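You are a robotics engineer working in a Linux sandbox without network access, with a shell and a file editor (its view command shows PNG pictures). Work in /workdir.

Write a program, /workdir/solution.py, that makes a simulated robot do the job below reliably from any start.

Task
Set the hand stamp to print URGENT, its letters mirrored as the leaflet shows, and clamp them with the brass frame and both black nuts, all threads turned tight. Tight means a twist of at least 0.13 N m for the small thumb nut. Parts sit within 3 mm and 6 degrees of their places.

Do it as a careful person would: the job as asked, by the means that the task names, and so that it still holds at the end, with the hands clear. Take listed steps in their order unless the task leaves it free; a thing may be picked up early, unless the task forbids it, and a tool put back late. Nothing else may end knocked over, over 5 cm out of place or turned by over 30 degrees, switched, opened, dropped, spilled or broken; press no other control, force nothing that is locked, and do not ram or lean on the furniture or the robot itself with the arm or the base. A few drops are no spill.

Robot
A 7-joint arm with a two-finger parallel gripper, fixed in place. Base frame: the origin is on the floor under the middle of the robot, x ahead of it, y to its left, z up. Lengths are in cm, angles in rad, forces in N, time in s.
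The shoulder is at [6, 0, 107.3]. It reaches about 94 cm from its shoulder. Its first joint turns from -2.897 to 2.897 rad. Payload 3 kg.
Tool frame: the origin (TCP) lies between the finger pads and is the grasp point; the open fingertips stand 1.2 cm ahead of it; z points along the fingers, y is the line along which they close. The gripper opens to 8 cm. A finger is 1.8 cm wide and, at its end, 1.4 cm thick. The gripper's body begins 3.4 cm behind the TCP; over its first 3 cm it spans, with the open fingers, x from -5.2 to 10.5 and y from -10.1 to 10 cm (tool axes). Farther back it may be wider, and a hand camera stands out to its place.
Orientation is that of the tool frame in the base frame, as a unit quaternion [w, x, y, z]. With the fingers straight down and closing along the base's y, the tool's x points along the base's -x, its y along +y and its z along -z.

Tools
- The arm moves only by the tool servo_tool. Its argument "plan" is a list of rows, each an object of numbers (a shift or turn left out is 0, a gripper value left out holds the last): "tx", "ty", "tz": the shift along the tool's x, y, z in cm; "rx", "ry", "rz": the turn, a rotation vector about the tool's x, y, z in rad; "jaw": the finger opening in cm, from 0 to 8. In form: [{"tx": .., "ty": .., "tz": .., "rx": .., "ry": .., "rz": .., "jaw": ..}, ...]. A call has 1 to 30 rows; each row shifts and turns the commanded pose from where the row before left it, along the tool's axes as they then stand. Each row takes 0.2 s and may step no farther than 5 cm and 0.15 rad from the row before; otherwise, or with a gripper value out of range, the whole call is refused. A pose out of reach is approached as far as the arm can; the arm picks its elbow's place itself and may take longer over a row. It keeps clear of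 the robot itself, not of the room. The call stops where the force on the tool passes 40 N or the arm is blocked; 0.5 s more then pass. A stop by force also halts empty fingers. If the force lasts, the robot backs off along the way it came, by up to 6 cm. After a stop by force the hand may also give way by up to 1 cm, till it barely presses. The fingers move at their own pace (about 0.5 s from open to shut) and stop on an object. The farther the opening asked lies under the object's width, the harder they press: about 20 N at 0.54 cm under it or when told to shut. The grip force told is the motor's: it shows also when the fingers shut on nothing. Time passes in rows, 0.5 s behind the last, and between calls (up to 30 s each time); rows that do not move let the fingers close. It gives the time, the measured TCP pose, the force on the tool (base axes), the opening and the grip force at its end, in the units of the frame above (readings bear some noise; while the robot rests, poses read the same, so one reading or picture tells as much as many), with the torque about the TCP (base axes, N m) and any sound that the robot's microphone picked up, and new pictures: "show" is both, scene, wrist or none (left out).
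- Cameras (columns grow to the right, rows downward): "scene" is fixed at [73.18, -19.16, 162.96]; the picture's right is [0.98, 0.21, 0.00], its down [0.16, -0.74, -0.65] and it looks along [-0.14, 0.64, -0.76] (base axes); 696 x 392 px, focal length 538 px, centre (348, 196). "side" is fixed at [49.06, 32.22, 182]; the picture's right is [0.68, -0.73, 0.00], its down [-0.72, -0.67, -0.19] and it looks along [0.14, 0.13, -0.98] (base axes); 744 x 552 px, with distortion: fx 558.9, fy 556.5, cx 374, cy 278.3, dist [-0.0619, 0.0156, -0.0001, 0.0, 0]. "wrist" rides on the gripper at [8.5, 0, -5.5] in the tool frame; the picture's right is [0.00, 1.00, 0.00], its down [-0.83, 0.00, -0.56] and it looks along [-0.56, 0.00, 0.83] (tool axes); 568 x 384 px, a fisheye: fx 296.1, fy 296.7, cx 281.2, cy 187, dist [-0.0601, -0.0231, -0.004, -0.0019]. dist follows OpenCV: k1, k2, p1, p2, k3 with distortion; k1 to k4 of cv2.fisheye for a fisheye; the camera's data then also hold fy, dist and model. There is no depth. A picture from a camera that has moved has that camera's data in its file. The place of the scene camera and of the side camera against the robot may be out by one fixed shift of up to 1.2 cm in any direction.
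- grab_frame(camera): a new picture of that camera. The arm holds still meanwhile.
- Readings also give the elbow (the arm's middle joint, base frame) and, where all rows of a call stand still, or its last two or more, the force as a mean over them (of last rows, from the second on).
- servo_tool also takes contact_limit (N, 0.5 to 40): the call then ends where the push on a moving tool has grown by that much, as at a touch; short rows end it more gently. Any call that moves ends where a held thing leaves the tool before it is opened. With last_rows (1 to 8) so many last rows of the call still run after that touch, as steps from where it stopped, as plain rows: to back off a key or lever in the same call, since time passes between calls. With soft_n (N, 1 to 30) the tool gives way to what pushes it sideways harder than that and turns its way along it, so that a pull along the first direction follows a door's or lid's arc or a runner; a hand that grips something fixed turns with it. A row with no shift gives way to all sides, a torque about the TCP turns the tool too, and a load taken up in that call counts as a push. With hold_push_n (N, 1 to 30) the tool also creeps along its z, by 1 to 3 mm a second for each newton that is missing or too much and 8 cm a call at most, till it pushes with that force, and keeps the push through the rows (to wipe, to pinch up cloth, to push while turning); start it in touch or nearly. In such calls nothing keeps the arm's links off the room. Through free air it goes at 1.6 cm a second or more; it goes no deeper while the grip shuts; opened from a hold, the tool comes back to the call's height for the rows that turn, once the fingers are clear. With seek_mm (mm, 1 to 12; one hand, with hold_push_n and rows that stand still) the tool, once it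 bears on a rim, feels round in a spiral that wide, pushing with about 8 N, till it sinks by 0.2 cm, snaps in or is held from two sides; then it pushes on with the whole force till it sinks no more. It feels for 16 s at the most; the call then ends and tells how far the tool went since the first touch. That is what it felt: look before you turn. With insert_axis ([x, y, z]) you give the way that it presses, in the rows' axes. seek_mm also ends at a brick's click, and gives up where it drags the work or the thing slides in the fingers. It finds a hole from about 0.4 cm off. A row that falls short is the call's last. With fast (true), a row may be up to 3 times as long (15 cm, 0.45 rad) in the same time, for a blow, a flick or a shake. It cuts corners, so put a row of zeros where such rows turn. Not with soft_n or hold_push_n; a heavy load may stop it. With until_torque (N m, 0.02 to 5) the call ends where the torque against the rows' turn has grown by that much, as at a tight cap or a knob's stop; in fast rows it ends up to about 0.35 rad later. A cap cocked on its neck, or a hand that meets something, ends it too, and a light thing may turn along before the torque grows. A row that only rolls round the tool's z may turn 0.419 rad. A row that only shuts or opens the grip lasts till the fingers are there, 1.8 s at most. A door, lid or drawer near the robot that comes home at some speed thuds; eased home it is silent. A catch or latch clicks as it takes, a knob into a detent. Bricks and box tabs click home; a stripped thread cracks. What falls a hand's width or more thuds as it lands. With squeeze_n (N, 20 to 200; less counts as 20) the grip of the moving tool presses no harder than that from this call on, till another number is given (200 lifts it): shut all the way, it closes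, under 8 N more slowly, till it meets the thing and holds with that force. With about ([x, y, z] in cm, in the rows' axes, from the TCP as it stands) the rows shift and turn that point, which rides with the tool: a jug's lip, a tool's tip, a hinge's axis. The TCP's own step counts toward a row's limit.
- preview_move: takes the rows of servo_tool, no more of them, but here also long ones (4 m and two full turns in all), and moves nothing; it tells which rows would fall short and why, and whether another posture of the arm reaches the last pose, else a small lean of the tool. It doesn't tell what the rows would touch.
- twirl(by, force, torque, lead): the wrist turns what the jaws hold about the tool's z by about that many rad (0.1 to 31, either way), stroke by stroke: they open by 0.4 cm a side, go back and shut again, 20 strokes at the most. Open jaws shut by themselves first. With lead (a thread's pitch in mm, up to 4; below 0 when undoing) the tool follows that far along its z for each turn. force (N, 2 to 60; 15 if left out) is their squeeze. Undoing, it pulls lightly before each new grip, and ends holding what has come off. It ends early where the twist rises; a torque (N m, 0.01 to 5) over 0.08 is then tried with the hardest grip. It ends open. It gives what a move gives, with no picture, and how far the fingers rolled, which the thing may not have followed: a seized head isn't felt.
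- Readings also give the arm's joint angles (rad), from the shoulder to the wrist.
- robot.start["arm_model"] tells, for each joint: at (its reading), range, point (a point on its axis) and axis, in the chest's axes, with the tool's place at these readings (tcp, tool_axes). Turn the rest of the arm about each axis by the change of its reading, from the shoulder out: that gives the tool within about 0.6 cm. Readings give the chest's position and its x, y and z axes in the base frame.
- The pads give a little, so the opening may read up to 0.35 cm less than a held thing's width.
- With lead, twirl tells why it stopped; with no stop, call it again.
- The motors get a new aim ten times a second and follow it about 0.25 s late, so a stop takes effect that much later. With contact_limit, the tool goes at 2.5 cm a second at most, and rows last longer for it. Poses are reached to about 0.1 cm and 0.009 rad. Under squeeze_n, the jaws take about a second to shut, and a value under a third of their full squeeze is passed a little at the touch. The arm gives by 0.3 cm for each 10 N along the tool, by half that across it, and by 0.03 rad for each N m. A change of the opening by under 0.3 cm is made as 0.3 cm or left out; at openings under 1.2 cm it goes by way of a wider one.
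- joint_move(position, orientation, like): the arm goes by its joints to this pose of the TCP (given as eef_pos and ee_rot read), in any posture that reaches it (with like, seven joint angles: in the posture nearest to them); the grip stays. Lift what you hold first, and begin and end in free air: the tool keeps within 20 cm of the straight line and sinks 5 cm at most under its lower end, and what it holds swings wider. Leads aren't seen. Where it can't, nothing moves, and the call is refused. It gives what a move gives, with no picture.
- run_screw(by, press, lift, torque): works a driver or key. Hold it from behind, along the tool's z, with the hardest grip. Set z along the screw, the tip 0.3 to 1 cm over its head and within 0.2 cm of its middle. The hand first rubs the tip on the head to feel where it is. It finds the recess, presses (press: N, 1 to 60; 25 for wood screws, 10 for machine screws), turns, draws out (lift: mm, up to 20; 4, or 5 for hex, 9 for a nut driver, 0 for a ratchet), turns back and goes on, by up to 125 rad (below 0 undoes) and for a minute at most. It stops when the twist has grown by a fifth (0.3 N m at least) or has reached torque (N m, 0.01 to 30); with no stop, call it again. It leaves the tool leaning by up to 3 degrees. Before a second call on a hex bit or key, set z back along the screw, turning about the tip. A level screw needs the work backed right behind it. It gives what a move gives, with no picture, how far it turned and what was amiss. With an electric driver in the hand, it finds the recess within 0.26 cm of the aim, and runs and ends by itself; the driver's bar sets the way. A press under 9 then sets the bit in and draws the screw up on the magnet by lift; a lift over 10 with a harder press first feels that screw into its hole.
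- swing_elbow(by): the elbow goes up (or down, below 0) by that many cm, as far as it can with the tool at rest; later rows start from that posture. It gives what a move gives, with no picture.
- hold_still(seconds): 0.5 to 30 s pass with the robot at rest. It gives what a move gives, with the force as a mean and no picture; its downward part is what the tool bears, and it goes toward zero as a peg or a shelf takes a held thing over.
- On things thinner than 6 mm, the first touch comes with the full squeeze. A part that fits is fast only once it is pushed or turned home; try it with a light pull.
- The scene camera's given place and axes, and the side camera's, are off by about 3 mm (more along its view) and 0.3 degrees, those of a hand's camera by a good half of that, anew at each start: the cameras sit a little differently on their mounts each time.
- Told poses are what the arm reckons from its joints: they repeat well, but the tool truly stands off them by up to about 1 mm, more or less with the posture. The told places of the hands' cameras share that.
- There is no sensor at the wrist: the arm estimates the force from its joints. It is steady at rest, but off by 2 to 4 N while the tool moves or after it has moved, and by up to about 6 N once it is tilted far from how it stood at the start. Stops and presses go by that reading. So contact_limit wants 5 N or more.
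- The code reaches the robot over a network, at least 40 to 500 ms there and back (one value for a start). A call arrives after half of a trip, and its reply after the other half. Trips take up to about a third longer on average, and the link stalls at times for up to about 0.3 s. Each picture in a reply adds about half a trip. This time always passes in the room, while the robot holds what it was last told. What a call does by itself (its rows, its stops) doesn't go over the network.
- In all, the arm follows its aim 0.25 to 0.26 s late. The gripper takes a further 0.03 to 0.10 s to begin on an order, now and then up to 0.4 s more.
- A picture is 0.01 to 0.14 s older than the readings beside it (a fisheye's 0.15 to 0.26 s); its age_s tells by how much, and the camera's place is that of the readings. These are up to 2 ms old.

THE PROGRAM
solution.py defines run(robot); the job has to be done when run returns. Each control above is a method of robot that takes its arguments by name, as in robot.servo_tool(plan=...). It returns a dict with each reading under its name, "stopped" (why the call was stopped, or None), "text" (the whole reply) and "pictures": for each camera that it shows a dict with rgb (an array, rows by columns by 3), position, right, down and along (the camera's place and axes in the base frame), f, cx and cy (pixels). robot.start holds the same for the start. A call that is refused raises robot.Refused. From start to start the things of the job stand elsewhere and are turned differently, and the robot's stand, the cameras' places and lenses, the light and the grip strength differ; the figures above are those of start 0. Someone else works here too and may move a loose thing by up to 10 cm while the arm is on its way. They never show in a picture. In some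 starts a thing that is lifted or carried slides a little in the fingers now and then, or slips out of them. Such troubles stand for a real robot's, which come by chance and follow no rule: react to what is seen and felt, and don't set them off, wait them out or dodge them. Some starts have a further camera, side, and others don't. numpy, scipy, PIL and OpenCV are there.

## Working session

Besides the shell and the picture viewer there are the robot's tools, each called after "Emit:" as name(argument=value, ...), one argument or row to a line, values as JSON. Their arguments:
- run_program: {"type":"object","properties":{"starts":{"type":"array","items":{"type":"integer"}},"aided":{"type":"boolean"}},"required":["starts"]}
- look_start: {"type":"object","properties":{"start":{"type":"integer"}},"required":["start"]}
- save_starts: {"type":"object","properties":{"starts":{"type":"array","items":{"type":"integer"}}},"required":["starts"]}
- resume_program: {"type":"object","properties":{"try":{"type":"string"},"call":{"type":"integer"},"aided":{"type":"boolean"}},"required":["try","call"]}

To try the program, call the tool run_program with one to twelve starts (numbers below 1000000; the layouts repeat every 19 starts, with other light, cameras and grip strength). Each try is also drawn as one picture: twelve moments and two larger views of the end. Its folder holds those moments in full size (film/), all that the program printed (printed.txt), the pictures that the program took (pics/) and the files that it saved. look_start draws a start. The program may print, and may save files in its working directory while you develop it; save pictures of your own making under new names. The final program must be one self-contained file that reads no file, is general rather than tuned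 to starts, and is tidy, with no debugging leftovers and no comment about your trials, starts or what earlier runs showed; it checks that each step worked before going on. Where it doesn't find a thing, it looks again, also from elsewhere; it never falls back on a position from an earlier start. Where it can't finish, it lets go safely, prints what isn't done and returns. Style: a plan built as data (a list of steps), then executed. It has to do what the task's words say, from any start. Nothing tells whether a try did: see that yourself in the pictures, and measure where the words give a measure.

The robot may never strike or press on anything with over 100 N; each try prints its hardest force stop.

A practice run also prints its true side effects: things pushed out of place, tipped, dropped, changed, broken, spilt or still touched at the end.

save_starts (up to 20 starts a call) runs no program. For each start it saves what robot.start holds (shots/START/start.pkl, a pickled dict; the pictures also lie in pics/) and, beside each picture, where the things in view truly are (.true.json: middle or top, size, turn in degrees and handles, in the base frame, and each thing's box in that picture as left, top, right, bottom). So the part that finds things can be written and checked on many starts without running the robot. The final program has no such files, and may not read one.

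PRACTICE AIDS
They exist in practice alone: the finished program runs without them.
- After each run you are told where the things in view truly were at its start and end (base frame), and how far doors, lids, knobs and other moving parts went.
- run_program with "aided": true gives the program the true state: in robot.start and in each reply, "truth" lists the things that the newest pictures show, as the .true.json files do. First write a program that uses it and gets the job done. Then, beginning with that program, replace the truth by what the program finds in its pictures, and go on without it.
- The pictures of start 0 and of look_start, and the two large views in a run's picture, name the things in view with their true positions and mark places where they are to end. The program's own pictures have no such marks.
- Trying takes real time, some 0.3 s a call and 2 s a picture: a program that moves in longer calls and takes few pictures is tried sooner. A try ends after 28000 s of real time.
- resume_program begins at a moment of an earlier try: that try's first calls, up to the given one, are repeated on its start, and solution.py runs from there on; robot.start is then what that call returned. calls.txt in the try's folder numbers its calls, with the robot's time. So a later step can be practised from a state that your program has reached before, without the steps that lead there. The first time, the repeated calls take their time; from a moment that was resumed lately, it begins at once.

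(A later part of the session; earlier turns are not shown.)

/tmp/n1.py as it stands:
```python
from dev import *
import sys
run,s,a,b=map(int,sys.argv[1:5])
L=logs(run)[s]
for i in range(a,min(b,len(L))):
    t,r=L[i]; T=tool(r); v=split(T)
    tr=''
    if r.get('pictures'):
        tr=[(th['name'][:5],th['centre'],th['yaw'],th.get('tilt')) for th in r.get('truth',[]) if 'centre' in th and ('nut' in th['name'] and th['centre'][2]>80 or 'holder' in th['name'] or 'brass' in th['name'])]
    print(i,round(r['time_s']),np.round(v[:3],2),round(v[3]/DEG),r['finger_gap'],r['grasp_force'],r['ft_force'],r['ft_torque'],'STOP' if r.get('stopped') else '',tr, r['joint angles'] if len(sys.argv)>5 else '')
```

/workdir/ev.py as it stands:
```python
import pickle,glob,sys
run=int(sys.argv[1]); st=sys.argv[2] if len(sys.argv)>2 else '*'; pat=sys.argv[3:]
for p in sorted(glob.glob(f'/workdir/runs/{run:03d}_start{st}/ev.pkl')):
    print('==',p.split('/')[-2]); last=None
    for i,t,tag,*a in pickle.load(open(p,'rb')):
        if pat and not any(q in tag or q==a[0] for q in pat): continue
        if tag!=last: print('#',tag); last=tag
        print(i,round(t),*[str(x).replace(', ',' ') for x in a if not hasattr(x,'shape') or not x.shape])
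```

Emit:
run_program(
  starts=[222,223,224,225,226,227,228,229,230,231,232,238],
  aided=true,
)

```text
start 222: the program ran to its end; ended at 1149 s after 577 calls; force stops 2, the hardest at 40 N; side effects: none; picture: runs/069_start222/film.png
truly, at the start (base frame, cm): letter u block middle [58.5, 42.0, 75.2], turned 32.0 degrees; letter r block middle [82.2, 25.0, 75.2], turned 113.0 degrees; letter g block middle [64.8, 33.2, 75.2], turned 82.0 degrees; letter e block middle [53.3, 46.6, 75.2], turned 83.0 degrees; letter n block middle [48.0, 29.0, 75.2], turned -25.0 degrees; letter t block middle [60.1, 49.0, 75.2], turned -2.0 degrees; brass frame middle [73.2, 21.6, 75.6], turned -45.0 degrees; small thumb nut middle [57.3, 21.2, 74.5], turned 52.0 degrees; small thumb nut middle [72.1, 11.3, 74.5], turned -80.0 degrees; letter f block middle [47.9, 34.8, 75.2], turned -39.0 degrees
truly, at the end (base frame, cm): letter u block middle [75.8, 36.5, 82.6], turned -45.0 degrees; letter r block middle [74.6, 37.8, 82.6], turned -45.0 degrees; letter g block middle [73.3, 39.1, 82.6], turned -45.0 degrees; letter e block middle [72.2, 40.3, 82.6], turned -45.0 degrees; letter n block middle [70.9, 41.5, 82.6], turned -45.0 degrees; letter t block middle [69.7, 42.8, 82.6], turned -45.0 degrees; brass frame middle [72.8, 39.5, 82.4], turned -46.0 degrees; small thumb nut middle [67.2, 45.3, 83.1], turned 14.0 degrees; small thumb nut middle [78.5, 33.9, 83.1], turned -71.0 degrees; stamp holder middle [72.8, 39.6, 79.5], turned -45.0 degrees; stamp leaflet middle [85.5, 48.7, 87.3], turned -47.0 degrees; letter c block middle [57.3, 36.0, 75.2], turned -49.0 degrees; frame rest middle [73.2, 21.6, 74.7], turned -45.0 degrees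; letter f block middle [47.9, 34.8, 75.2], turned -39.0 degrees; sender label middle [95.8, 16.9, 80.5], turned 45.0 degrees; green seal middle [99.5, 12.5, 80.6], turned -45.0 degrees
truly, parts that move: white carton right top flap turns from 90 (shut) to 0 (open) degrees: -0 at the start, -0 to -0 on the way, -0 at the end; white carton right bottom flap turns from 90 (shut) to 0 (open) degrees: -0 at the start, -0 to -0 on the way, -0 at the end
set the letter R: stopped in row 30: the held thing left the tool; the commanded pose is now the measured one
run the left nut down: stopped in row 13: the force on the tool passed its limit at 40 N (the readings are from after the stop); the commanded pose is now the measured one
run the left nut down: stopped in row 13: the force on the tool passed its limit at 40 N (the readings are from after the stop); the commanded pose is now the measured one
The nut stands still in the hardest grip and bears 0.32 N m.
The nut stands still in the hardest grip and bears 0.28 N m.
The stamp is set to URGENT and clamped.
t 1148.5 calls 540 cpu 18

start 223: the program ran to its end; ended at 322 s after 181 calls; force stops 0; side effects: none; picture: runs/069_start223/film.png
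truly, at the start (base frame, cm): letter u block middle [40.2, 49.4, 75.2], turned -45.0 degrees; letter r block middle [48.9, 55.3, 75.2], turned 110.0 degrees; letter g block middle [53.8, 46.2, 75.2], turned 75.0 degrees; letter e block middle [58.4, 22.7, 75.2], turned -180.0 degrees; letter n block middle [57.1, 61.0, 75.2], turned 104.0 degrees; letter t block middle [46.5, 45.8, 75.2], turned -80.0 degrees; brass frame middle [67.2, 26.8, 75.6], turned -49.0 degrees; small thumb nut middle [48.1, 31.0, 74.5], turned -11.0 degrees; small thumb nut middle [67.2, 12.7, 74.5], turned 39.0 degrees; letter f block middle [44.4, 38.3, 75.2], turned -39.0 degrees; letter c block middle [53.8, 39.5, 75.2], turned -49.0 degrees
truly, at the end (base frame, cm): letter u block middle [72.5, 40.0, 82.6], turned -45.0 degrees; letter r block middle [71.2, 41.2, 82.6], turned -45.0 degrees; letter g block middle [70.0, 42.5, 82.6], turned -45.0 degrees; letter e block middle [68.7, 43.7, 82.6], turned -45.0 degrees; letter n block middle [67.5, 44.9, 82.6], turned 135.0 degrees; letter t block middle [66.2, 46.2, 82.6], turned -45.0 degrees; brass frame middle [58.8, 22.3, 74.2], turned -45.0 degrees; small thumb nut middle [48.1, 31.0, 74.5], turned -11.0 degrees; small thumb nut middle [67.2, 12.7, 74.5], turned 39.0 degrees; letter c block middle [53.8, 39.5, 75.2], turned -49.0 degrees; letter f block middle [44.4, 38.3, 75.2], turned -39.0 degrees; frame rest middle [67.2, 26.8, 74.7], turned -49.0 degrees; stamp holder middle [69.3, 43.1, 79.5], turned -45.0 degrees; sender label middle [92.3, 20.4, 80.5], turned 45.0 degrees; postcard middle [83.4, 4.2, 75.4], turned -45.0 degrees; red tape gun middle [37.1, 63.1, 76.9], turned 55.0 degrees
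truly, parts that move: white carton right bottom flap turns from 90 (shut) to 0 (open) degrees: -0 at the start, -0 to -0 on the way, -0 at the end; white carton right wall turns from 90 (shut) to 0 (open) degrees: 2 at the start, 2 to 2 on the way, 2 at the end; white carton right top flap turns from 90 (shut) to 0 (open) degrees: -0 at the start, -0 to -0 on the way, -0 at the end
lay on the brass frame: a pose was out of reach
let go: it found no way there; nothing moved
let go: it found no way there; nothing moved
let go: it found no way there; nothing moved
Not done: lay on the brass frame, set on the left nut, run the left nut down, tighten the left nut, set on the right nut, run the right nut down, tighten the right nut, make sure that both nuts are tight, inspect the stamp
t 321.8 calls 153 cpu 11

start 224: the program ran to its end; ended at 834 s after 416 calls; force stops 0; side effects: none; picture: runs/069_start224/film.png
truly, at the start (base frame, cm): letter u block middle [41.9, 50.9, 75.2], turned -51.0 degrees; letter r block middle [55.9, 39.4, 75.2], turned -116.0 degrees; letter g block middle [44.3, 44.0, 75.2], turned 84.0 degrees; letter e block middle [47.3, 47.7, 75.2], turned -15.0 degrees; letter n block middle [57.5, 11.4, 75.2], turned 89.0 degrees; letter t block middle [32.7, 42.0, 75.2], turned -69.0 degrees; brass frame middle [55.1, 24.1, 75.6], turned -46.0 degrees; small thumb nut middle [69.0, 21.0, 74.5], turned -1.0 degrees; small thumb nut middle [44.7, 31.2, 74.5], turned -121.0 degrees; letter f block middle [37.3, 38.3, 75.2], turned -39.0 degrees
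truly, at the end (base frame, cm): letter u block middle [65.3, 39.9, 82.6], turned -45.0 degrees; letter r block middle [64.1, 41.2, 82.6], turned -45.0 degrees; letter g block middle [62.8, 42.5, 82.6], turned -45.0 degrees; letter e block middle [61.6, 43.7, 82.6], turned -45.0 degrees; letter n block middle [60.4, 44.9, 82.6], turned 134.0 degrees; letter t block middle [59.1, 46.2, 82.6], turned -45.0 degrees; brass frame middle [62.2, 43.0, 82.4], turned -45.0 degrees; small thumb nut middle [67.9, 37.4, 83.1], turned -35.0 degrees; small thumb nut middle [56.6, 48.8, 83.1], turned -153.0 degrees; stamp holder middle [62.2, 43.1, 79.5], turned -45.0 degrees; stamp leaflet middle [71.8, 56.4, 87.3], turned -50.0 degrees; letter c block middle [46.7, 39.5, 75.2], turned -49.0 degrees; frame rest middle [55.1, 24.1, 74.7], turned -46.0 degrees; letter f block middle [37.3, 38.3, 75.2], turned -39.0 degrees; sender label middle [85.2, 20.4, 80.5], turned 45.0 degrees; green seal middle [88.8, 16.0, 80.6], turned -45.0 degrees
truly, parts that move: white carton right wall turns from 90 (shut) to 0 (open) degrees: 2 at the start, 2 to 2 on the way, 2 at the end; white carton right bottom flap turns from 90 (shut) to 0 (open) degrees: -0 at the start, -0 to -0 on the way, -0 at the end
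set the letter U: stopped in row 4: the held thing left the tool; the commanded pose is now the measured one
set the letter R: stopped in row 5: the held thing left the tool; the commanded pose is now the measured one
The nut stands still in the hardest grip and bears 0.29 N m.
The nut stands still in the hardest grip and bears 0.29 N m.
The stamp is set to URGENT and clamped.
t 833.7 calls 381 cpu 20

start 225: the program ran to its end; ended at 931 s after 401 calls; force stops 0; side effects: none; picture: runs/069_start225/film.png
truly, at the start (base frame, cm): letter u block middle [41.7, 33.5, 75.2], turned 128.0 degrees; letter r block middle [45.2, 64.0, 75.2], turned -49.0 degrees; letter g block middle [53.8, 26.9, 75.2], turned 35.0 degrees; letter e block middle [53.4, 16.9, 75.2], turned 142.0 degrees; letter n block middle [41.8, 67.5, 75.2], turned 75.0 degrees; letter t block middle [35.1, 49.1, 75.2], turned -12.0 degrees; brass frame middle [54.7, 34.7, 75.6], turned -43.0 degrees; small thumb nut middle [45.3, 30.7, 74.5], turned 73.0 degrees; small thumb nut middle [46.0, 46.3, 74.5], turned 109.0 degrees; postcard middle [69.3, 11.3, 75.4], turned -45.0 degrees; frame rest middle [54.7, 34.7, 74.7], turned -43.0 degrees
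truly, at the end (base frame, cm): letter u block middle [58.3, 47.2, 82.6], turned -45.0 degrees; letter r block middle [57.1, 48.4, 82.6], turned -45.0 degrees; letter g block middle [55.8, 49.7, 82.6], turned -45.0 degrees; letter e block middle [54.6, 50.9, 82.6], turned -45.0 degrees; letter n block middle [53.3, 52.1, 82.6], turned 135.0 degrees; letter t block middle [52.0, 53.5, 82.6], turned -45.0 degrees; brass frame middle [55.2, 50.3, 82.4], turned -45.0 degrees; small thumb nut middle [49.5, 55.9, 83.1], turned 36.0 degrees; small thumb nut middle [60.8, 44.6, 83.1], turned 69.0 degrees; stamp holder middle [55.2, 50.3, 79.5], turned -45.0 degrees; frame rest middle [54.7, 34.7, 74.7], turned -43.0 degrees; letter c block middle [39.7, 46.6, 75.2], turned -49.0 degrees; stamp leaflet middle [62.5, 75.2, 87.3], turned -43.0 degrees; letter f block middle [30.3, 45.4, 75.2], turned -39.0 degrees; sender label middle [78.1, 27.5, 80.5], turned 45.0 degrees; green seal middle [81.8, 23.1, 80.6], turned -45.0 degrees
truly, parts that move: white carton right top flap turns from 90 (shut) to 0 (open) degrees: -0 at the start, -0 to -0 on the way, -0 at the end; white carton right bottom flap turns from 90 (shut) to 0 (open) degrees: -0 at the start, -0 to -0 on the way, -0 at the end
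set on the left nut: the grip on the nut closed to 0.0 cm
The nut stands still in the hardest grip and bears 0.29 N m.
The nut stands still in the hardest grip and bears 0.27 N m.
The stamp is set to URGENT and clamped.
t 931.0 calls 371 cpu 14

start 226: the program ran to its end; ended at 496 s after 306 calls; force stops 0; side effects: none; picture: runs/069_start226/film.png
truly, at the start (base frame, cm): letter u block middle [53.2, 57.1, 75.2], turned -2.0 degrees; letter r block middle [57.1, 54.3, 75.2], turned -46.0 degrees; letter g block middle [59.9, 34.5, 75.2], turned 89.0 degrees; letter e block middle [75.6, 36.6, 75.2], turned 51.0 degrees; letter n block middle [67.3, 25.3, 75.2], turned -36.0 degrees; letter t block middle [53.9, 38.4, 75.2], turned -32.0 degrees; brass frame middle [73.0, 28.5, 75.6], turned -41.0 degrees; small thumb nut middle [66.4, 45.4, 74.5], turned 90.0 degrees; small thumb nut middle [72.1, 19.9, 74.5], turned -157.0 degrees
truly, at the end (base frame, cm): letter u block middle [80.4, 46.0, 83.1], turned -6.0 degrees; letter r block middle [78.5, 48.2, 82.6], turned -44.0 degrees; letter g block middle [77.2, 49.5, 82.6], turned -44.0 degrees; letter e block middle [74.0, 52.6, 82.1], turned 133.0 degrees; letter n block middle [67.3, 25.3, 75.2], turned -36.0 degrees; letter t block middle [53.9, 38.4, 75.2], turned -32.0 degrees; brass frame middle [73.0, 28.5, 75.6], turned -41.0 degrees; small thumb nut middle [66.4, 45.4, 74.5], turned 90.0 degrees; small thumb nut middle [72.1, 19.9, 74.5], turned -157.0 degrees; stamp holder middle [76.4, 50.2, 79.5], turned -45.0 degrees; frame rest middle [73.0, 28.5, 74.7], turned -41.0 degrees; sender label middle [99.3, 27.5, 80.5], turned 45.0 degrees; stamp leaflet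 middle [88.7, 59.9, 87.3], turned -50.0 degrees; letter c block middle [60.9, 46.6, 75.2], turned -49.0 degrees; green seal middle [103.0, 23.1, 80.6], turned -45.0 degrees; sticker feeder middle [105.3, 25.4, 77.2], turned -45.0 degrees
truly, parts that move: white carton right wall turns from 90 (shut) to 0 (open) degrees: 2 at the start, 2 to 2 on the way, 2 at the end; white carton right bottom flap turns from 90 (shut) to 0 (open) degrees: -0 at the start, -0 to -0 on the way, -0 at the end; white carton back bottom flap turns from 90 (shut) to 0 (open) degrees: 0 at the start, 0 to 0 on the way, 0 at the end; white carton right top flap turns from 90 (shut) to 0 (open) degrees: -0 at the start, -0 to -0 on the way, -0 at the end
set the letter E: the E has not dropped into place
set the letter E: the E has not dropped into place
set the letter E: the E has not dropped into place
set the letter E: the E is not at its place
set the letter E: the hand has no room at the E on its side
set the letter E: the hand has no room at the E on its side
Not done: set the letter E, set the letter N, set the letter T, lay on the brass frame, set on the left nut, run the left nut down, tighten the left nut, set on the right nut, run the right nut down, tighten the right nut, make sure that both nuts are tight, inspect the stamp
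t 496.3 calls 254 cpu 47

start 227: the program ran to its end; ended at 808 s after 372 calls; force stops 0; side effects: none; picture: runs/069_start227/film.png
truly, at the start (base frame, cm): letter u block middle [44.3, 43.5, 75.2], turned 71.0 degrees; letter r block middle [57.2, 28.0, 75.2], turned 54.0 degrees; letter g block middle [31.7, 28.2, 75.2], turned -161.0 degrees; letter e block middle [51.5, 11.2, 75.2], turned 27.0 degrees; letter n block middle [31.6, 42.8, 75.2], turned -130.0 degrees; letter t block middle [63.1, 24.6, 75.2], turned -31.0 degrees; brass frame middle [57.4, 20.0, 75.6], turned -45.0 degrees; small thumb nut middle [50.7, 17.2, 74.5], turned -165.0 degrees; small thumb nut middle [38.3, 27.0, 74.5], turned 21.0 degrees; letter f block middle [33.8, 34.8, 75.2], turned -39.0 degrees; letter c block middle [43.2, 36.0, 75.2], turned -49.0 degrees; stamp holder middle [58.7, 39.6, 79.5], turned -45.0 degrees; red tape gun middle [26.5, 59.6, 76.9], turned 55.0 degrees; stamp leaflet middle [71.8, 52.7, 87.3], turned -58.0 degrees; frame rest middle [57.4, 20.0, 74.7], turned -45.0 degrees
truly, at the end (base frame, cm): letter u block middle [61.8, 36.5, 82.6], turned -45.0 degrees; letter r block middle [60.6, 37.8, 82.6], turned -45.0 degrees; letter g block middle [59.3, 39.1, 82.6], turned -45.0 degrees; letter e block middle [58.1, 40.3, 82.6], turned -45.0 degrees; letter n block middle [56.8, 41.5, 82.6], turned -45.0 degrees; letter t block middle [55.5, 42.8, 82.6], turned -45.0 degrees; brass frame middle [58.8, 39.6, 82.4], turned -45.0 degrees; small thumb nut middle [53.0, 45.3, 83.1], turned 147.0 degrees; small thumb nut middle [64.3, 34.0, 83.1], turned -28.0 degrees; stamp holder middle [58.7, 39.6, 79.5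], turned -45.0 degrees; stamp leaflet middle [71.8, 52.7, 87.3], turned -58.0 degrees; letter c block middle [43.2, 36.0, 75.2], turned -49.0 degrees; frame rest middle [57.4, 20.0, 74.7], turned -45.0 degrees; letter f block middle [33.8, 34.8, 75.2], turned -39.0 degrees; red tape gun middle [26.5, 59.6, 76.9], turned 55.0 degrees; sender label middle [81.7, 16.9, 80.5], turned 45.0 degrees
truly, parts that move: white carton right bottom flap turns from 90 (shut) to 0 (open) degrees: -0 at the start, -0 to -0 on the way, -0 at the end; white carton right wall turns from 90 (shut) to 0 (open) degrees: 2 at the start, 2 to 2 on the way, 2 at the end
The nut stands still in the hardest grip and bears 0.32 N m.
The nut stands still in the hardest grip and bears 0.37 N m.
The stamp is set to URGENT and clamped.
t 808.3 calls 345 cpu 15

start 228: the program ran to its end; ended at 1302 s after 536 calls; force stops 0; side effects: none; picture: runs/069_start228/film.png
truly, at the start (base frame, cm): letter u block middle [65.1, 45.1, 75.2], turned 155.0 degrees; letter r block middle [45.9, 49.6, 75.2], turned 140.0 degrees; letter g block middle [55.5, 48.9, 75.2], turned 40.0 degrees; letter e block middle [63.8, 28.1, 75.2], turned 162.0 degrees; letter n block middle [59.7, 36.6, 75.2], turned 71.0 degrees; letter t block middle [67.2, 35.5, 75.2], turned -169.0 degrees; brass frame middle [79.7, 33.0, 75.6], turned -50.0 degrees; small thumb nut middle [72.3, 43.6, 74.5], turned 110.0 degrees; small thumb nut middle [68.0, 26.3, 74.5], turned 72.0 degrees
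truly, at the end (base frame, cm): letter u block middle [79.5, 47.1, 82.6], turned -45.0 degrees; letter r block middle [78.2, 48.3, 82.6], turned -45.0 degrees; letter g block middle [77.0, 49.6, 82.6], turned -45.0 degrees; letter e block middle [75.8, 50.8, 82.6], turned -45.0 degrees; letter n block middle [74.5, 52.1, 82.6], turned 135.0 degrees; letter t block middle [73.3, 53.3, 82.6], turned -45.0 degrees; brass frame middle [76.5, 50.2, 82.4], turned -46.0 degrees; small thumb nut middle [70.8, 55.9, 83.1], turned 66.0 degrees; small thumb nut middle [82.1, 44.5, 83.1], turned 31.0 degrees; stamp holder middle [76.4, 50.2, 79.5], turned -45.0 degrees; letter c block middle [60.9, 46.6, 75.2], turned -49.0 degrees; letter f block middle [51.5, 45.4, 75.2], turned -39.0 degrees; frame rest middle [79.7, 33.0, 74.7], turned -50.0 degrees; stamp leaflet middle [90.9, 71.1, 87.3], turned -53.0 degrees; red tape gun middle [44.2, 70.2, 76.9], turned 55.0 degrees; sender label middle [99.3, 27.5, 80.5], turned 45.0 degrees
truly, parts that move: white carton right bottom flap turns from 90 (shut) to 0 (open) degrees: -0 at the start, -0 to -0 on the way, -0 at the end; white carton right wall turns from 90 (shut) to 0 (open) degrees: 2 at the start, 2 to 2 on the way, 2 at the end
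The nut stands still in the hardest grip and bears 0.46 N m.
The nut stands still in the hardest grip and bears 0.40 N m.
The stamp is set to URGENT and clamped.
t 1302.0 calls 507 cpu 14

start 229: the program ran to its end; ended at 855 s after 388 calls; force stops 0; side effects: none; picture: runs/069_start229/film.png
truly, at the start (base frame, cm): letter u block middle [32.4, 51.9, 75.2], turned 103.0 degrees; letter r block middle [54.9, 23.4, 75.2], turned 63.0 degrees; letter g block middle [69.1, 30.1, 75.2], turned -14.0 degrees; letter e block middle [50.2, 28.5, 75.2], turned -24.0 degrees; letter n block middle [48.4, 24.4, 75.2], turned -145.0 degrees; letter t block middle [31.0, 44.8, 75.2], turned -143.0 degrees; brass frame middle [59.6, 29.5, 75.6], turned -34.0 degrees; small thumb nut middle [46.7, 36.7, 74.5], turned -86.0 degrees; small thumb nut middle [41.9, 27.6, 74.5], turned 112.0 degrees; letter f block middle [33.8, 41.9, 75.2], turned -39.0 degrees; red tape gun middle [26.5, 66.7, 76.9], turned 55.0 degrees; letter c block middle [43.2, 43.1, 75.2], turned -49.0 degrees
truly, at the end (base frame, cm): letter u block middle [61.8, 43.5, 82.6], turned -45.0 degrees; letter r block middle [60.6, 44.8, 82.6], turned -45.0 degrees; letter g block middle [59.3, 46.0, 82.6], turned -45.0 degrees; letter e block middle [58.1, 47.3, 82.6], turned -45.0 degrees; letter n block middle [56.9, 48.5, 82.6], turned 135.0 degrees; letter t block middle [55.6, 49.8, 82.6], turned -45.0 degrees; brass frame middle [58.8, 46.6, 82.4], turned -45.0 degrees; small thumb nut middle [53.1, 52.4, 83.1], turned -136.0 degrees; small thumb nut middle [64.3, 41.0, 83.1], turned 59.0 degrees; stamp holder middle [58.7, 46.7, 79.5], turned -45.0 degrees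; stamp leaflet middle [70.4, 57.4, 87.3], turned -39.0 degrees; frame rest middle [59.6, 29.5, 74.7], turned -34.0 degrees; letter c block middle [43.2, 43.1, 75.2], turned -49.0 degrees; letter f block middle [33.8, 41.9, 75.2], turned -39.0 degrees; sender label middle [81.7, 24.0, 80.5], turned 45.0 degrees; green seal middle [85.3, 19.6, 80.6], turned -45.0 degrees
truly, parts that move: white carton right bottom flap turns from 90 (shut) to 0 (open) degrees: -0 at the start, -0 to -0 on the way, -0 at the end; white carton right wall turns from 90 (shut) to 0 (open) degrees: 2 at the start, 2 to 2 on the way, 2 at the end
The nut stands still in the hardest grip and bears 0.46 N m.
The nut stands still in the hardest grip and bears 0.49 N m.
The stamp is set to URGENT and clamped.
t 855.1 calls 360 cpu 15

start 230: the program ran to its end; ended at 954 s after 475 calls; force stops 0; side effects: none; picture: runs/069_start230/film.png
truly, at the start (base frame, cm): letter u block middle [9.8, 49.6, 75.2], turned -52.0 degrees; letter r block middle [23.7, 36.6, 75.2], turned -73.0 degrees; letter g block middle [36.5, 50.0, 75.2], turned 35.0 degrees; letter e block middle [20.7, 46.1, 75.2], turned -178.0 degrees; letter n block middle [18.5, 61.9, 75.2], turned -126.0 degrees; letter t block middle [35.8, 34.1, 75.2], turned -145.0 degrees; brass frame middle [38.6, 41.3, 75.6], turned 7.0 degrees; small thumb nut middle [25.4, 52.5, 74.5], turned 33.0 degrees; small thumb nut middle [51.9, 55.9, 74.5], turned 137.0 degrees
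truly, at the end (base frame, cm): letter u block middle [37.9, 59.4, 82.6], turned 0.0 degrees; letter r block middle [36.2, 59.4, 82.6], turned 0.0 degrees; letter g block middle [34.4, 59.4, 82.6], turned 0.0 degrees; letter e block middle [32.7, 59.5, 82.6], turned 0.0 degrees; letter n block middle [30.9, 59.5, 82.6], turned 180.0 degrees; letter t block middle [29.1, 59.5, 82.6], turned -1.0 degrees; brass frame middle [33.6, 59.5, 82.4], turned -1.0 degrees; small thumb nut middle [25.5, 59.5, 83.1], turned 17.0 degrees; small thumb nut middle [41.5, 59.4, 83.1], turned 87.0 degrees; stamp holder middle [33.5, 59.5, 79.5], turned 0.0 degrees; stamp leaflet middle [32.8, 80.8, 87.3], turned -8.0 degrees; letter c block middle [25.1, 46.0, 75.2], turned -4.0 degrees; frame rest middle [38.6, 41.3, 74.7], turned 7.0 degrees; letter f block middle [19.3, 38.5, 75.2], turned 6.0 degrees; sender label middle [65.8, 59.7, 80.5], turned 90.0 degrees; red tape gun middle [-3.4, 50.9, 76.9], turned 100.0 degrees
truly, parts that move: white carton right bottom flap turns from 90 (shut) to 0 (open) degrees: -0 at the start, -0 to -0 on the way, -0 at the end; white carton right wall turns from 90 (shut) to 0 (open) degrees: 2 at the start, 2 to 2 on the way, 2 at the end; white carton right top flap turns from 90 (shut) to 0 (open) degrees: -0 at the start, -0 to -0 on the way, -0 at the end
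set the letter G: the G could not be taken
The nut stands still in the hardest grip and bears 0.16 N m.
The nut stands still in the hardest grip and bears 0.19 N m.
The stamp is set to URGENT and clamped.
t 953.9 calls 429 cpu 26

start 231: the program ran to its end; ended at 807 s after 397 calls; force stops 0; side effects: none; picture: runs/069_start231/film.png
truly, at the start (base frame, cm): letter u block middle [41.9, 26.9, 75.2], turned -97.0 degrees; letter r block middle [48.6, 46.9, 75.2], turned -99.0 degrees; letter g block middle [80.9, 29.7, 75.2], turned 158.0 degrees; letter e block middle [54.9, 33.2, 75.2], turned 152.0 degrees; letter n block middle [51.1, 52.4, 75.2], turned 58.0 degrees; letter t block middle [31.9, 36.2, 75.2], turned 139.0 degrees; brass frame middle [64.2, 19.1, 75.6], turned -74.0 degrees; small thumb nut middle [45.9, 34.1, 74.5], turned 104.0 degrees; small thumb nut middle [56.6, 13.8, 74.5], turned 113.0 degrees
truly, at the end (base frame, cm): letter u block middle [68.9, 36.4, 82.6], turned -45.0 degrees; letter r block middle [67.7, 37.7, 82.6], turned -45.0 degrees; letter g block middle [66.4, 38.9, 82.6], turned -45.0 degrees; letter e block middle [65.2, 40.1, 82.6], turned -45.0 degrees; letter n block middle [63.9, 41.4, 82.6], turned 135.0 degrees; letter t block middle [62.7, 42.7, 82.6], turned -45.0 degrees; brass frame middle [65.8, 39.5, 82.4], turned -45.0 degrees; small thumb nut middle [60.2, 45.3, 83.1], turned 64.0 degrees; small thumb nut middle [71.4, 33.9, 83.1], turned 70.0 degrees; stamp holder middle [65.8, 39.6, 79.5], turned -45.0 degrees; letter c block middle [50.3, 36.0, 75.2], turned -49.0 degrees; frame rest middle [64.1, 19.1, 74.7], turned -74.0 degrees; stamp leaflet middle [80.0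, 62.7, 87.3], turned -42.0 degrees; letter f block middle [40.9, 34.8, 75.2], turned -39.0 degrees; sender label middle [88.7, 16.9, 80.5], turned 45.0 degrees; green seal middle [92.4, 12.5, 80.6], turned -45.0 degrees
truly, parts that move: white carton right wall turns from 90 (shut) to 0 (open) degrees: 2 at the start, 2 to 2 on the way, 2 at the end; white carton right top flap turns from 90 (shut) to 0 (open) degrees: -0 at the start, -0 to -0 on the way, -0 at the end; white carton right bottom flap turns from 90 (shut) to 0 (open) degrees: -0 at the start, -0 to -0 on the way, -0 at the end
set the letter U: stopped in row 6: the held thing left the tool; the commanded pose is now the measured one
The nut stands still in the hardest grip and bears 0.40 N m.
The nut stands still in the hardest grip and bears 0.39 N m.
The stamp is set to URGENT and clamped.
t 806.9 calls 364 cpu 15

start 232: the program ran to its end; ended at 1055 s after 449 calls; force stops 0; side effects: none; picture: runs/069_start232/film.png
truly, at the start (base frame, cm): letter u block middle [44.3, 59.7, 75.2], turned 130.0 degrees; letter r block middle [56.8, 49.9, 75.2], turned -55.0 degrees; letter g block middle [37.0, 60.2, 75.2], turned 153.0 degrees; letter e block middle [48.9, 42.1, 75.2], turned -60.0 degrees; letter n block middle [45.4, 34.8, 75.2], turned 31.0 degrees; letter t block middle [44.8, 44.9, 75.2], turned -155.0 degrees; brass frame middle [61.7, 37.8, 75.6], turned -62.0 degrees; small thumb nut middle [59.2, 26.0, 74.5], turned 142.0 degrees; small thumb nut middle [66.3, 24.5, 74.5], turned -70.0 degrees
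truly, at the end (base frame, cm): letter u block middle [68.8, 50.8, 82.6], turned -45.0 degrees; letter r block middle [67.5, 52.0, 82.6], turned -45.0 degrees; letter g block middle [66.2, 53.3, 82.6], turned -45.0 degrees; letter e block middle [65.1, 54.5, 82.6], turned -45.0 degrees; letter n block middle [63.8, 55.7, 82.6], turned 135.0 degrees; letter t block middle [62.6, 57.0, 82.6], turned -45.0 degrees; brass frame middle [65.7, 53.8, 82.4], turned -46.0 degrees; small thumb nut middle [71.4, 48.1, 83.1], turned 114.0 degrees; small thumb nut middle [60.1, 59.5, 83.1], turned -49.0 degrees; stamp holder middle [65.8, 53.8, 79.5], turned -45.0 degrees; letter c block middle [50.3, 50.1, 75.2], turned -49.0 degrees; frame rest middle [61.7, 37.8, 74.7], turned -62.0 degrees; letter f block middle [40.9, 48.9, 75.2], turned -39.0 degrees; stamp leaflet middle [74.8, 74.3, 87.3], turned -46.0 degrees; red tape gun middle [33.6, 73.7, 76.9], turned 55.0 degrees; sender label middle [88.7, 31.0, 80.5], turned 45.0 degrees
truly, parts that move: white carton right wall turns from 90 (shut) to 0 (open) degrees: 2 at the start, 2 to 2 on the way, 2 at the end; white carton right bottom flap turns from 90 (shut) to 0 (open) degrees: -0 at the start, -0 to -0 on the way, -0 at the end
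The nut stands still in the hardest grip and bears 0.16 N m.
The nut stands still in the hardest grip and bears 0.14 N m.
The stamp is set to URGENT and clamped.
t 1055.3 calls 421 cpu 13

start 238: the program ran to its end; ended at 1289 s after 570 calls; force stops 0; side effects: none; picture: runs/069_start238/film.png
truly, at the start (base frame, cm): letter u block middle [64.3, 51.6, 75.2], turned 1.0 degrees; letter r block middle [66.3, 30.4, 75.2], turned 49.0 degrees; letter g block middle [71.3, 41.7, 75.2], turned -172.0 degrees; letter e block middle [59.0, 39.8, 75.2], turned -99.0 degrees; letter n block middle [62.5, 35.6, 75.2], turned 172.0 degrees; letter t block middle [55.6, 34.5, 75.2], turned 115.0 degrees; brass frame middle [78.6, 25.0, 75.6], turned -72.0 degrees; small thumb nut middle [68.1, 36.6, 74.5], turned 134.0 degrees; small thumb nut middle [69.7, 17.6, 74.5], turned 29.0 degrees
truly, at the end (base frame, cm): letter u block middle [83.0, 43.5, 82.6], turned -45.0 degrees; letter r block middle [81.8, 44.8, 82.6], turned -45.0 degrees; letter g block middle [80.5, 46.1, 82.6], turned -45.0 degrees; letter e block middle [79.3, 47.3, 82.6], turned -45.0 degrees; letter n block middle [78.1, 48.5, 82.6], turned -45.0 degrees; letter t block middle [76.8, 49.8, 82.6], turned -45.0 degrees; brass frame middle [80.0, 46.5, 82.4], turned -45.0 degrees; small thumb nut middle [74.3, 52.3, 83.1], turned 92.0 degrees; small thumb nut middle [85.6, 41.0, 83.1], turned -9.0 degrees; stamp holder middle [80.0, 46.7, 79.5], turned -45.0 degrees; letter c block middle [64.4, 43.1, 75.2], turned -49.0 degrees; letter f block middle [55.0, 41.9, 75.2], turned -39.0 degrees; stamp leaflet middle [92.3, 63.7, 87.3], turned -56.0 degrees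; frame rest middle [78.6, 25.0, 74.7], turned -72.0 degrees; red tape gun middle [47.7, 66.7, 76.9], turned 55.0 degrees; sender label middle [102.9, 24.0, 80.5], turned 45.0 degrees
truly, parts that move: white carton right bottom flap turns from 90 (shut) to 0 (open) degrees: -0 at the start, -0 to -0 on the way, -0 at the end
The nut stands still in the hardest grip and bears 0.37 N m.
The nut stands still in the hardest grip and bears 0.32 N m.
The stamp is set to URGENT and clamped.
t 1289.2 calls 539 cpu 14
```

```bash
cd /workdir && python3 ev.py 69 223 | sed -n '/lay on the brass/,$p' | cut -c1-200; python3 -c "import sys; sys.argv=['x',69,223,135,160,1]; exec(open('/tmp/n1.py').read())" | cut -c1-220
```

```text
# lay on the brass frame
129 269 take frame grip x-7.3 yaw-90 lean34 skew0 [10.06 -13.02 -6.89 0.88 -0.7 -3.79]
130 270 take [-0.08 0.04 0.13 -0.1 0.65 -0.18] 0.76
133 275 fit_held [0.01 0.01 0.2 0.85 0.12 -0.17] 0.74
136 281 fit_held [-0.0 -0.01 -0.06 -1.17 -0.04 -0.04] 0.8
136 281 refit_holder [-0.03 0.02 0.0 0.0 0.0 0.06] 0.99
137 283 TROUBLE a pose was out of reach
140 291 TROUBLE it found no way there; nothing moved
143 295 TROUBLE it found no way there; nothing moved
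146 299 TROUBLE it found no way there; nothing moved
149 317 stop stopped in row 12: the force on the tool changed by as much as was ask [53.56 27.44 75.56] [-2.4 -0.8 0.5] -0.11
149 317 release [7.3 -22.09 -7.72 0.36 -0.1 0.23] [-2.4 -0.8 0.5]
135 280 [ 60.550  44.700  85.980] 225 3.89 26.8 [-2.9, -1.5, -0.5] [-0.11, -0.41, -0.12]   [0.96, 0.915, -0.592, 1.41, -1.984, -0.539, -0.99]
136 281 [ 60.550  44.710  86.040] 225 3.89 26.3 [-3.1, -1.7, -0.8] [-0.08, -0.41, -0.15]  [('brass', [65.7, 39.5, 84.9], -45.0, 1), ('stamp', [69.3, 43.1, 79.5], -45.0, 0)] [0.962, 0.913, -0.593, 1.41, -1.984, -0.541, -0
137 283 [ 63.270  47.460  85.890] 225 3.89 26.9 [-2.9, 0.7, -1.2] [-0.18, -0.29, -0.28]   [0.703, 1.059, -0.119, 0.932, -2.833, -0.578, -0.321]
138 285 [ 63.250  47.480  85.910] 225 3.89 27.3 [-2.5, 0.9, -1.0] [-0.2, -0.24, -0.27]   [0.703, 1.058, -0.119, 0.932, -2.833, -0.578, -0.321]
139 286 [ 63.090  47.330  87.770] 225 3.89 27.1 [-1.2, -0.2, -3.7] [0.09, -0.27, -0.14]   [0.705, 1.009, -0.12, 0.976, -2.827, -0.576, -0.328]
140 291 [ 53.720  27.560  95.890] 225 3.89 26.9 [-2.5, -0.6, -1.6] [0.01, -0.33, -0.16]   [0.232, 0.271, 0.099, 2.061, -2.395, -0.349, -1.117]
141 293 [ 53.720  27.570  95.910] 225 3.89 27.1 [-2.5, -0.5, -1.6] [0.0, -0.35, -0.16]   [0.232, 0.269, 0.099, 2.061, -2.395, -0.349, -1.117]
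142 294 [ 53.720  27.570  95.910] 225 3.89 26.3 [-2.5, -0.5, -1.7] [0.01, -0.33, -0.15]   [0.232, 0.271, 0.099, 2.061, -2.395, -0.349, -1.117]
143 295 [ 53.720  27.570  95.910] 225 3.89 27.1 [-2.5, -0.4, -1.4] [-0.01, -0.33, -0.16]   [0.232, 0.271, 0.099, 2.061, -2.395, -0.349, -1.117]
144 297 [ 53.720  27.570  95.910] 225 3.89 27.3 [-2.6, -0.5, -1.7] [0.01, -0.37, -0.15]   [0.232, 0.269, 0.099, 2.061, -2.395, -0.349, -1.117]
145 298 [ 53.720  27.570  95.910] 225 3.89 27.4 [-2.5, -0.5, -1.7] [0.01, -0.34, -0.16]   [0.232, 0.271, 0.099, 2.061, -2.395, -0.349, -1.117]
146 299 [ 53.720  27.570  95.910] 225 3.89 27.2 [-2.5, -0.6, -1.7] [0.02, -0.33, -0.15]   [0.232, 0.269, 0.099, 2.061, -2.395, -0.349, -1.117]
147 307 [ 53.600  27.470  87.150] 225 3.89 27.0 [-1.5, -1.8, -1.4] [0.14, -0.29, 0.04]   [-0.201, 0.487, 0.545, 2.126, -2.365, -0.093, -1.321]
148 314 [ 53.610  27.480  78.280] 225 3.89 27.5 [-2.1, 0.5, -0.2] [-0.15, -0.34, -0.12]   [-0.304, 0.763, 0.651, 2.08, -2.539, 0.101, -1.314]
149 317 [ 53.560  27.440  75.560] 225 3.89 26.8 [-2.4, -0.8, 0.5] [-0.02, -0.3, -0.11] STOP  [-0.342, 0.86, 0.677, 2.066, -2.548, 0.161, -1.377]
150 318 [ 53.560  27.450  75.560] 225 4.79 0.1 [-1.9, 0.1, 0.1] [-0.1, -0.4, -0.12]   [-0.342, 0.862, 0.677, 2.066, -2.55, 0.161, -1.377]
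151 320 [ 53.490  27.500  78.130] 225 4.79 0.0 [-1.3, -0.2, -2.2] [-0.05, -0.45, -0.13]   [-0.337, 0.782, 0.677, 2.093, -2.501, 0.12, -1.375]
152 322 [ 53.460  27.500  94.040] 225 4.79 0.0 [-1.1, -0.4, -0.3] [-0.08, -0.38, -0.08]   [0.185, 0.288, 0.124, 2.124, -2.22, -0.304, -1.328]
```

```bash
cd /workdir && python3 ev.py 69 226 | sed -n '/letter U/,$p' | grep -v "preview no" | cut -c1-170 | head -120
```

```text
# set the letter U
13 27 shift U
14 34 take U grip x0.0 yaw90 lean-0 skew0 [-16.8 -11.41 -8.2 0.0 0.0 42.32]
15 35 take [0.02 -0.03 0.0 0.0 0.0 0.31] 1.0
18 40 fit_held [0.0 0.0 0.03 -0.31 0.01 0.01] 0.89
19 41 set_down [-18.0 -11.0 -8.2 0.0 -0.0 0.0]
21 45 fit_held [0.0 -0.01 0.01 0.18 0.01 0.01] 0.94
23 48 release [-18.0 -11.01 -8.15 0.11 -0.13 0.19] [2.0 -0.4 -0.3]
27 59 take U grip x-0.0 yaw-90 lean35 skew0 [-18.0 -11.0 -8.2 0.0 -0.0 0.0]
28 60 take [0.01 -0.01 0.0 -0.0 -0.0 0.62] 1.0
31 65 fit_held [-0.01 0.01 0.08 -0.22 -0.03 0.02] 0.95
34 73 fit_held [-0.0 0.01 0.01 0.15 -0.01 0.02] 0.94
34 73 refit_holder [-0.14 0.08 0.0 0.0 0.0 -0.09] 0.58
39 79 release [4.2 -0.01 0.15 -0.1 0.44 0.45] [1.5 0.2 -0.2]
42 83 find_placed [0.02 0.01 -0.0 0.11 0.04 0.13] 1.0
42 83 find_placed [0.03 0.08 -0.53 -0.37 -0.07 0.08] 0.97
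# set the letter R
43 85 take R grip x-0.0 yaw-90 lean35 skew0 [-11.85 -10.75 -8.2 0.0 0.0 -1.23]
44 86 take [-0.01 0.03 0.0 0.0 0.0 0.05] 1.0
47 91 fit_held [-0.0 0.01 0.05 0.09 -0.0 0.01] 1.0
50 98 fit_held [0.0 0.01 0.01 -0.01 0.01 -0.0] 0.88
50 98 refit_holder [0.06 -0.01 0.0 0.0 0.0 0.08] 0.61
57 107 release [2.42 0.05 0.21 0.13 -0.03 -0.1] [0.9 0.8 -0.9]
60 111 find_placed [0.02 0.01 -0.06 0.3 -0.01 0.31] 1.0
60 111 find_placed [0.02 0.09 -0.42 -0.15 -0.15 -0.06] 0.88
# set the letter G
62 121 take G grip x-0.0 yaw-90 lean35 skew0 [4.06 -22.69 -8.2 0.0 0.0 134.73]
63 122 take [0.05 0.03 0.0 0.0 0.0 0.09] 1.0
66 127 fit_held [0.01 0.0 0.03 0.12 0.02 -0.0] 0.96
70 141 fit_held [-0.0 0.01 0.01 -0.33 -0.01 -0.0] 0.99
70 141 refit_holder [-0.04 -0.0 0.0 0.0 0.0 0.01] 0.61
77 150 release [0.55 -0.04 0.28 -0.07 0.23 -0.28] [2.6 1.3 -1.9]
80 154 find_placed [-0.03 0.02 -0.08 0.14 -0.02 0.23] 1.0
80 154 find_placed [-0.03 0.09 -0.64 0.29 0.01 0.26] 1.0
# set the letter E
80 154 shift E
82 164 take E grip x0.0 yaw0 lean-0 skew0 [13.64 -10.13 -8.2 0.0 0.0 95.12]
83 164 take [-0.05 0.04 0.0 0.0 0.0 1.15] 0.97
86 169 fit_held [-0.0 -0.01 -0.01 0.02 0.06 0.0] 0.8
87 171 set_down [3.0 -17.0 -8.2 0.0 0.0 90.0]
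89 175 fit_held [-0.0 -0.0 0.0 0.01 0.08 0.01] 0.87
91 178 release [3.03 -16.93 -8.14 -0.2 -0.26 90.22] [1.4 -0.7 -0.3]
94 185 take E grip x-0.0 yaw-90 lean20 skew0 [3.0 -17.0 -8.2 0.0 0.0 90.0]
95 186 take [0.1 0.02 0.0 0.0 0.0 -0.38] 1.0
98 191 fit_held [0.01 0.01 -0.02 1.09 0.05 -0.0] 0.84
102 207 fit_held [0.02 0.01 -0.01 0.4 0.08 0.01] 0.82
102 207 refit_holder [-0.18 0.04 0.0 0.0 0.0 -0.12] 0.62
109 216 release [-1.14 0.07 0.23 0.29 0.06 0.01] [2.4 1.7 -1.4]
112 220 find_placed [-0.02 -0.1 0.53 0.05 -0.11 -0.09] 0.94
112 220 find_placed [-0.02 0.02 -0.06 0.19 -0.03 0.08] 0.95
114 223 find_placed [0.02 -0.02 0.4 0.3 0.06 0.33] 0.94
114 223 find_placed [0.01 -0.02 -0.2 0.45 0.04 0.27] 1.0
114 223 TROUBLE the E has not dropped into place
115 224 shift E
116 230 take E grip x-0.2 yaw-180 lean40 skew[0.0 0.0 44.0] [-1.09 -0.02 -0.2 0.45 0.04 0.27]
117 231 take [-0.02 0.03 0.0 0.0 0.0 -0.7] 0.94
120 236 set_down [-9.0 -15.0 -8.2 0.0 -0.0 -0.0]
122 241 fit_held [-0.01 0.0 0.02 -0.01 -0.58 -0.0] 0.14
124 244 release [-8.97 -15.02 -8.14 -0.12 -0.01 -0.11] [0.2 0.3 0.1]
127 251 take E grip x-0.0 yaw-90 lean20 skew0 [-9.0 -15.0 -8.2 0.0 -0.0 -0.0]
128 252 take [-0.22 -0.12 0.0 0.0 0.0 -42.91] 0.95
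131 257 fit_held [-0.0 0.0 -0.07 0.95 -0.01 -0.02] 0.9
134 264 fit_held [0.01 0.02 -0.01 0.77 0.04 -0.04] 0.67
134 264 refit_holder [-0.01 0.06 0.0 0.0 0.0 0.13] 0.63
138 271 release [-1.12 -0.03 0.18 -0.06 0.2 -0.2] [2.0 0.0 -1.6]
141 274 find_placed [-0.02 -0.17 0.4 0.88 -0.24 -0.37] 0.61
141 274 find_placed [-0.04 -0.01 -0.08 0.78 -0.15 -0.37] 0.95
143 277 find_placed [0.05 -0.08 0.46 0.47 0.0 -0.65] 0.98
143 277 find_placed [0.04 -0.07 -0.12 0.71 -0.01 -0.86] 1.0
143 277 TROUBLE the E has not dropped into place
144 279 shift E
145 282 take E grip x-0.0 yaw-90 lean40 skew[-2.0 -9.0 -30.0] [-1.06 -0.07 -0.12 0.71 -0.01 -0.86]
146 283 take [-0.01 0.02 0.0 -0.0 0.0 -0.55] 1.0
149 288 set_down [3.0 -17.0 -8.2 0.0 -0.0 -30.0]
151 293 fit_held [-0.0 0.03 0.04 -2.72 -0.01 0.04] 0.95
153 296 release [3.04 -16.9 -8.14 0.18 0.21 -30.11] [2.1 1.5 -0.1]
156 302 take E grip x-0.0 yaw-90 lean20 skew0 [3.0 -17.0 -8.2 0.0 -0.0 -30.0]
157 302 take [-0.03 0.09 0.0 0.0 -0.0 1.15] 0.96
160 307 fit_held [0.02 0.01 -0.04 0.74 0.1 0.01] 0.73
163 314 fit_held [0.0 0.01 -0.01 0.38 0.04 0.03] 0.76
163 314 refit_holder [0.21 -0.03 0.0 0.0 0.0 -0.01] 0.62
170 324 release [-1.14 -0.0 0.27 0.15 0.17 -0.16] [0.7 0.2 -1.0]
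173 327 find_placed [-0.08 -0.04 0.16 -0.23 -0.11 0.09] 0.32
173 327 find_placed [-0.1 -0.0 -0.07 0.8 0.05 -0.17] 0.91
175 330 find_placed [-0.01 -0.07 0.48 0.52 -0.12 -0.12] 1.0
175 330 find_placed [-0.01 -0.07 -0.15 0.54 -0.11 -0.11] 1.0
175 330 TROUBLE the E has not dropped into place
176 332 shift E
177 338 take E grip x-0.2 yaw-180 lean40 skew[0.0 0.0 44.0] [-1.11 -0.07 -0.32 0.52 -0.12 -0.12]
178 338 take [-0.06 0.03 0.0 -0.0 -0.0 0.96] 0.98
181 344 set_down [-9.0 -15.0 -8.2 0.0 -0.0 -0.0]
183 349 fit_held [0.01 0.01 0.04 -0.04 0.52 0.02] 0.11
185 352 release [-8.98 -14.97 -8.08 -0.09 -0.03 0.14] [1.0 0.9 -1.1]
188 359 take E grip x-0.0 yaw-90 lean20 skew0 [-9.0 -15.0 -8.2 0.0 -0.0 -0.0]
189 360 take [-0.02 0.11 0.0 0.0 -0.0 -44.28] 0.94
192 365 fit_held [0.01 0.01 -0.02 0.17 0.04 0.01] 0.89
195 372 fit_held [0.02 0.02 0.01 0.13 0.09 0.01] 0.77
195 372 refit_holder [0.02 0.03 0.0 0.0 0.0 -0.02] 0.62
200 379 release [-1.1 -0.01 0.22 0.02 -0.06 -0.1] [1.8 -0.1 -1.2]
203 383 find_placed [-0.0 0.0 0.0 0.0 0.0 -0.0] 0.0
203 383 find_placed [-0.0 0.0 0.0 0.0 0.0 -0.0] 0.0
205 386 find_placed [-0.0 0.0 0.0 0.0 0.0 -0.0] 0.0
205 386 find_placed [-0.0 0.0 0.0 0.0 0.0 -0.0] 0.0
205 386 TROUBLE the E is not at its place
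206 388 search E [-1.1 -0.0 -0.8]
208 390 find_leaning [0.11 0.46 0.06 12.62 -3.75 2.74] 0.57
208 390 find_leaning [0.11 0.18 -0.14 6.96 -1.86 0.97] 0.43
208 390 find_leaning [-0.07 0.08 -0.0 -0.55 -0.37 0.56] 0.17
208 390 find_leaning [0.02 0.22 -0.14 6.04 -1.56 5.72] 0.42
208 390 find_leaning [-0.04 0.03 -0.26 -1.17 4.9 5.05] 0.49
208 390 find_leaning [-0.09 0.08 0.04 -0.95 -0.39 0.05] 0.2
208 390 find_leaning [0.02 -0.05 -0.13 -0.34 1.09 -19.67] 0.57
208 390 find_leaning [0.08 0.06 -0.26 3.24 2.05 -17.63] 0.59
208 390 find_leaning [0.12 -0.07 0.0 0.09 5.15 -0.08] 0.23
208 390 find_leaning [-0.02 -0.25 -0.49 -12.98 3.47 0.28] 0.42
208 390 find_leaning [0.01 -0.19 -0.43 -11.66 1.37 -3.12] 0.41
208 390 find_leaning [0.01 0.02 -0.02 -0.21 0.14 0.74] 0.15
208 390 match 0.48 E on its face [71.45 65.31 74.0 0.0 0.0 108.0]
208 390 match 0.67 E on its back [69.79 73.55 74.0 0.0 0.0 72.0]
208 390 match 0.56 E on its side [52.95 84.7 74.0 0.0 0.0 144.0]
```

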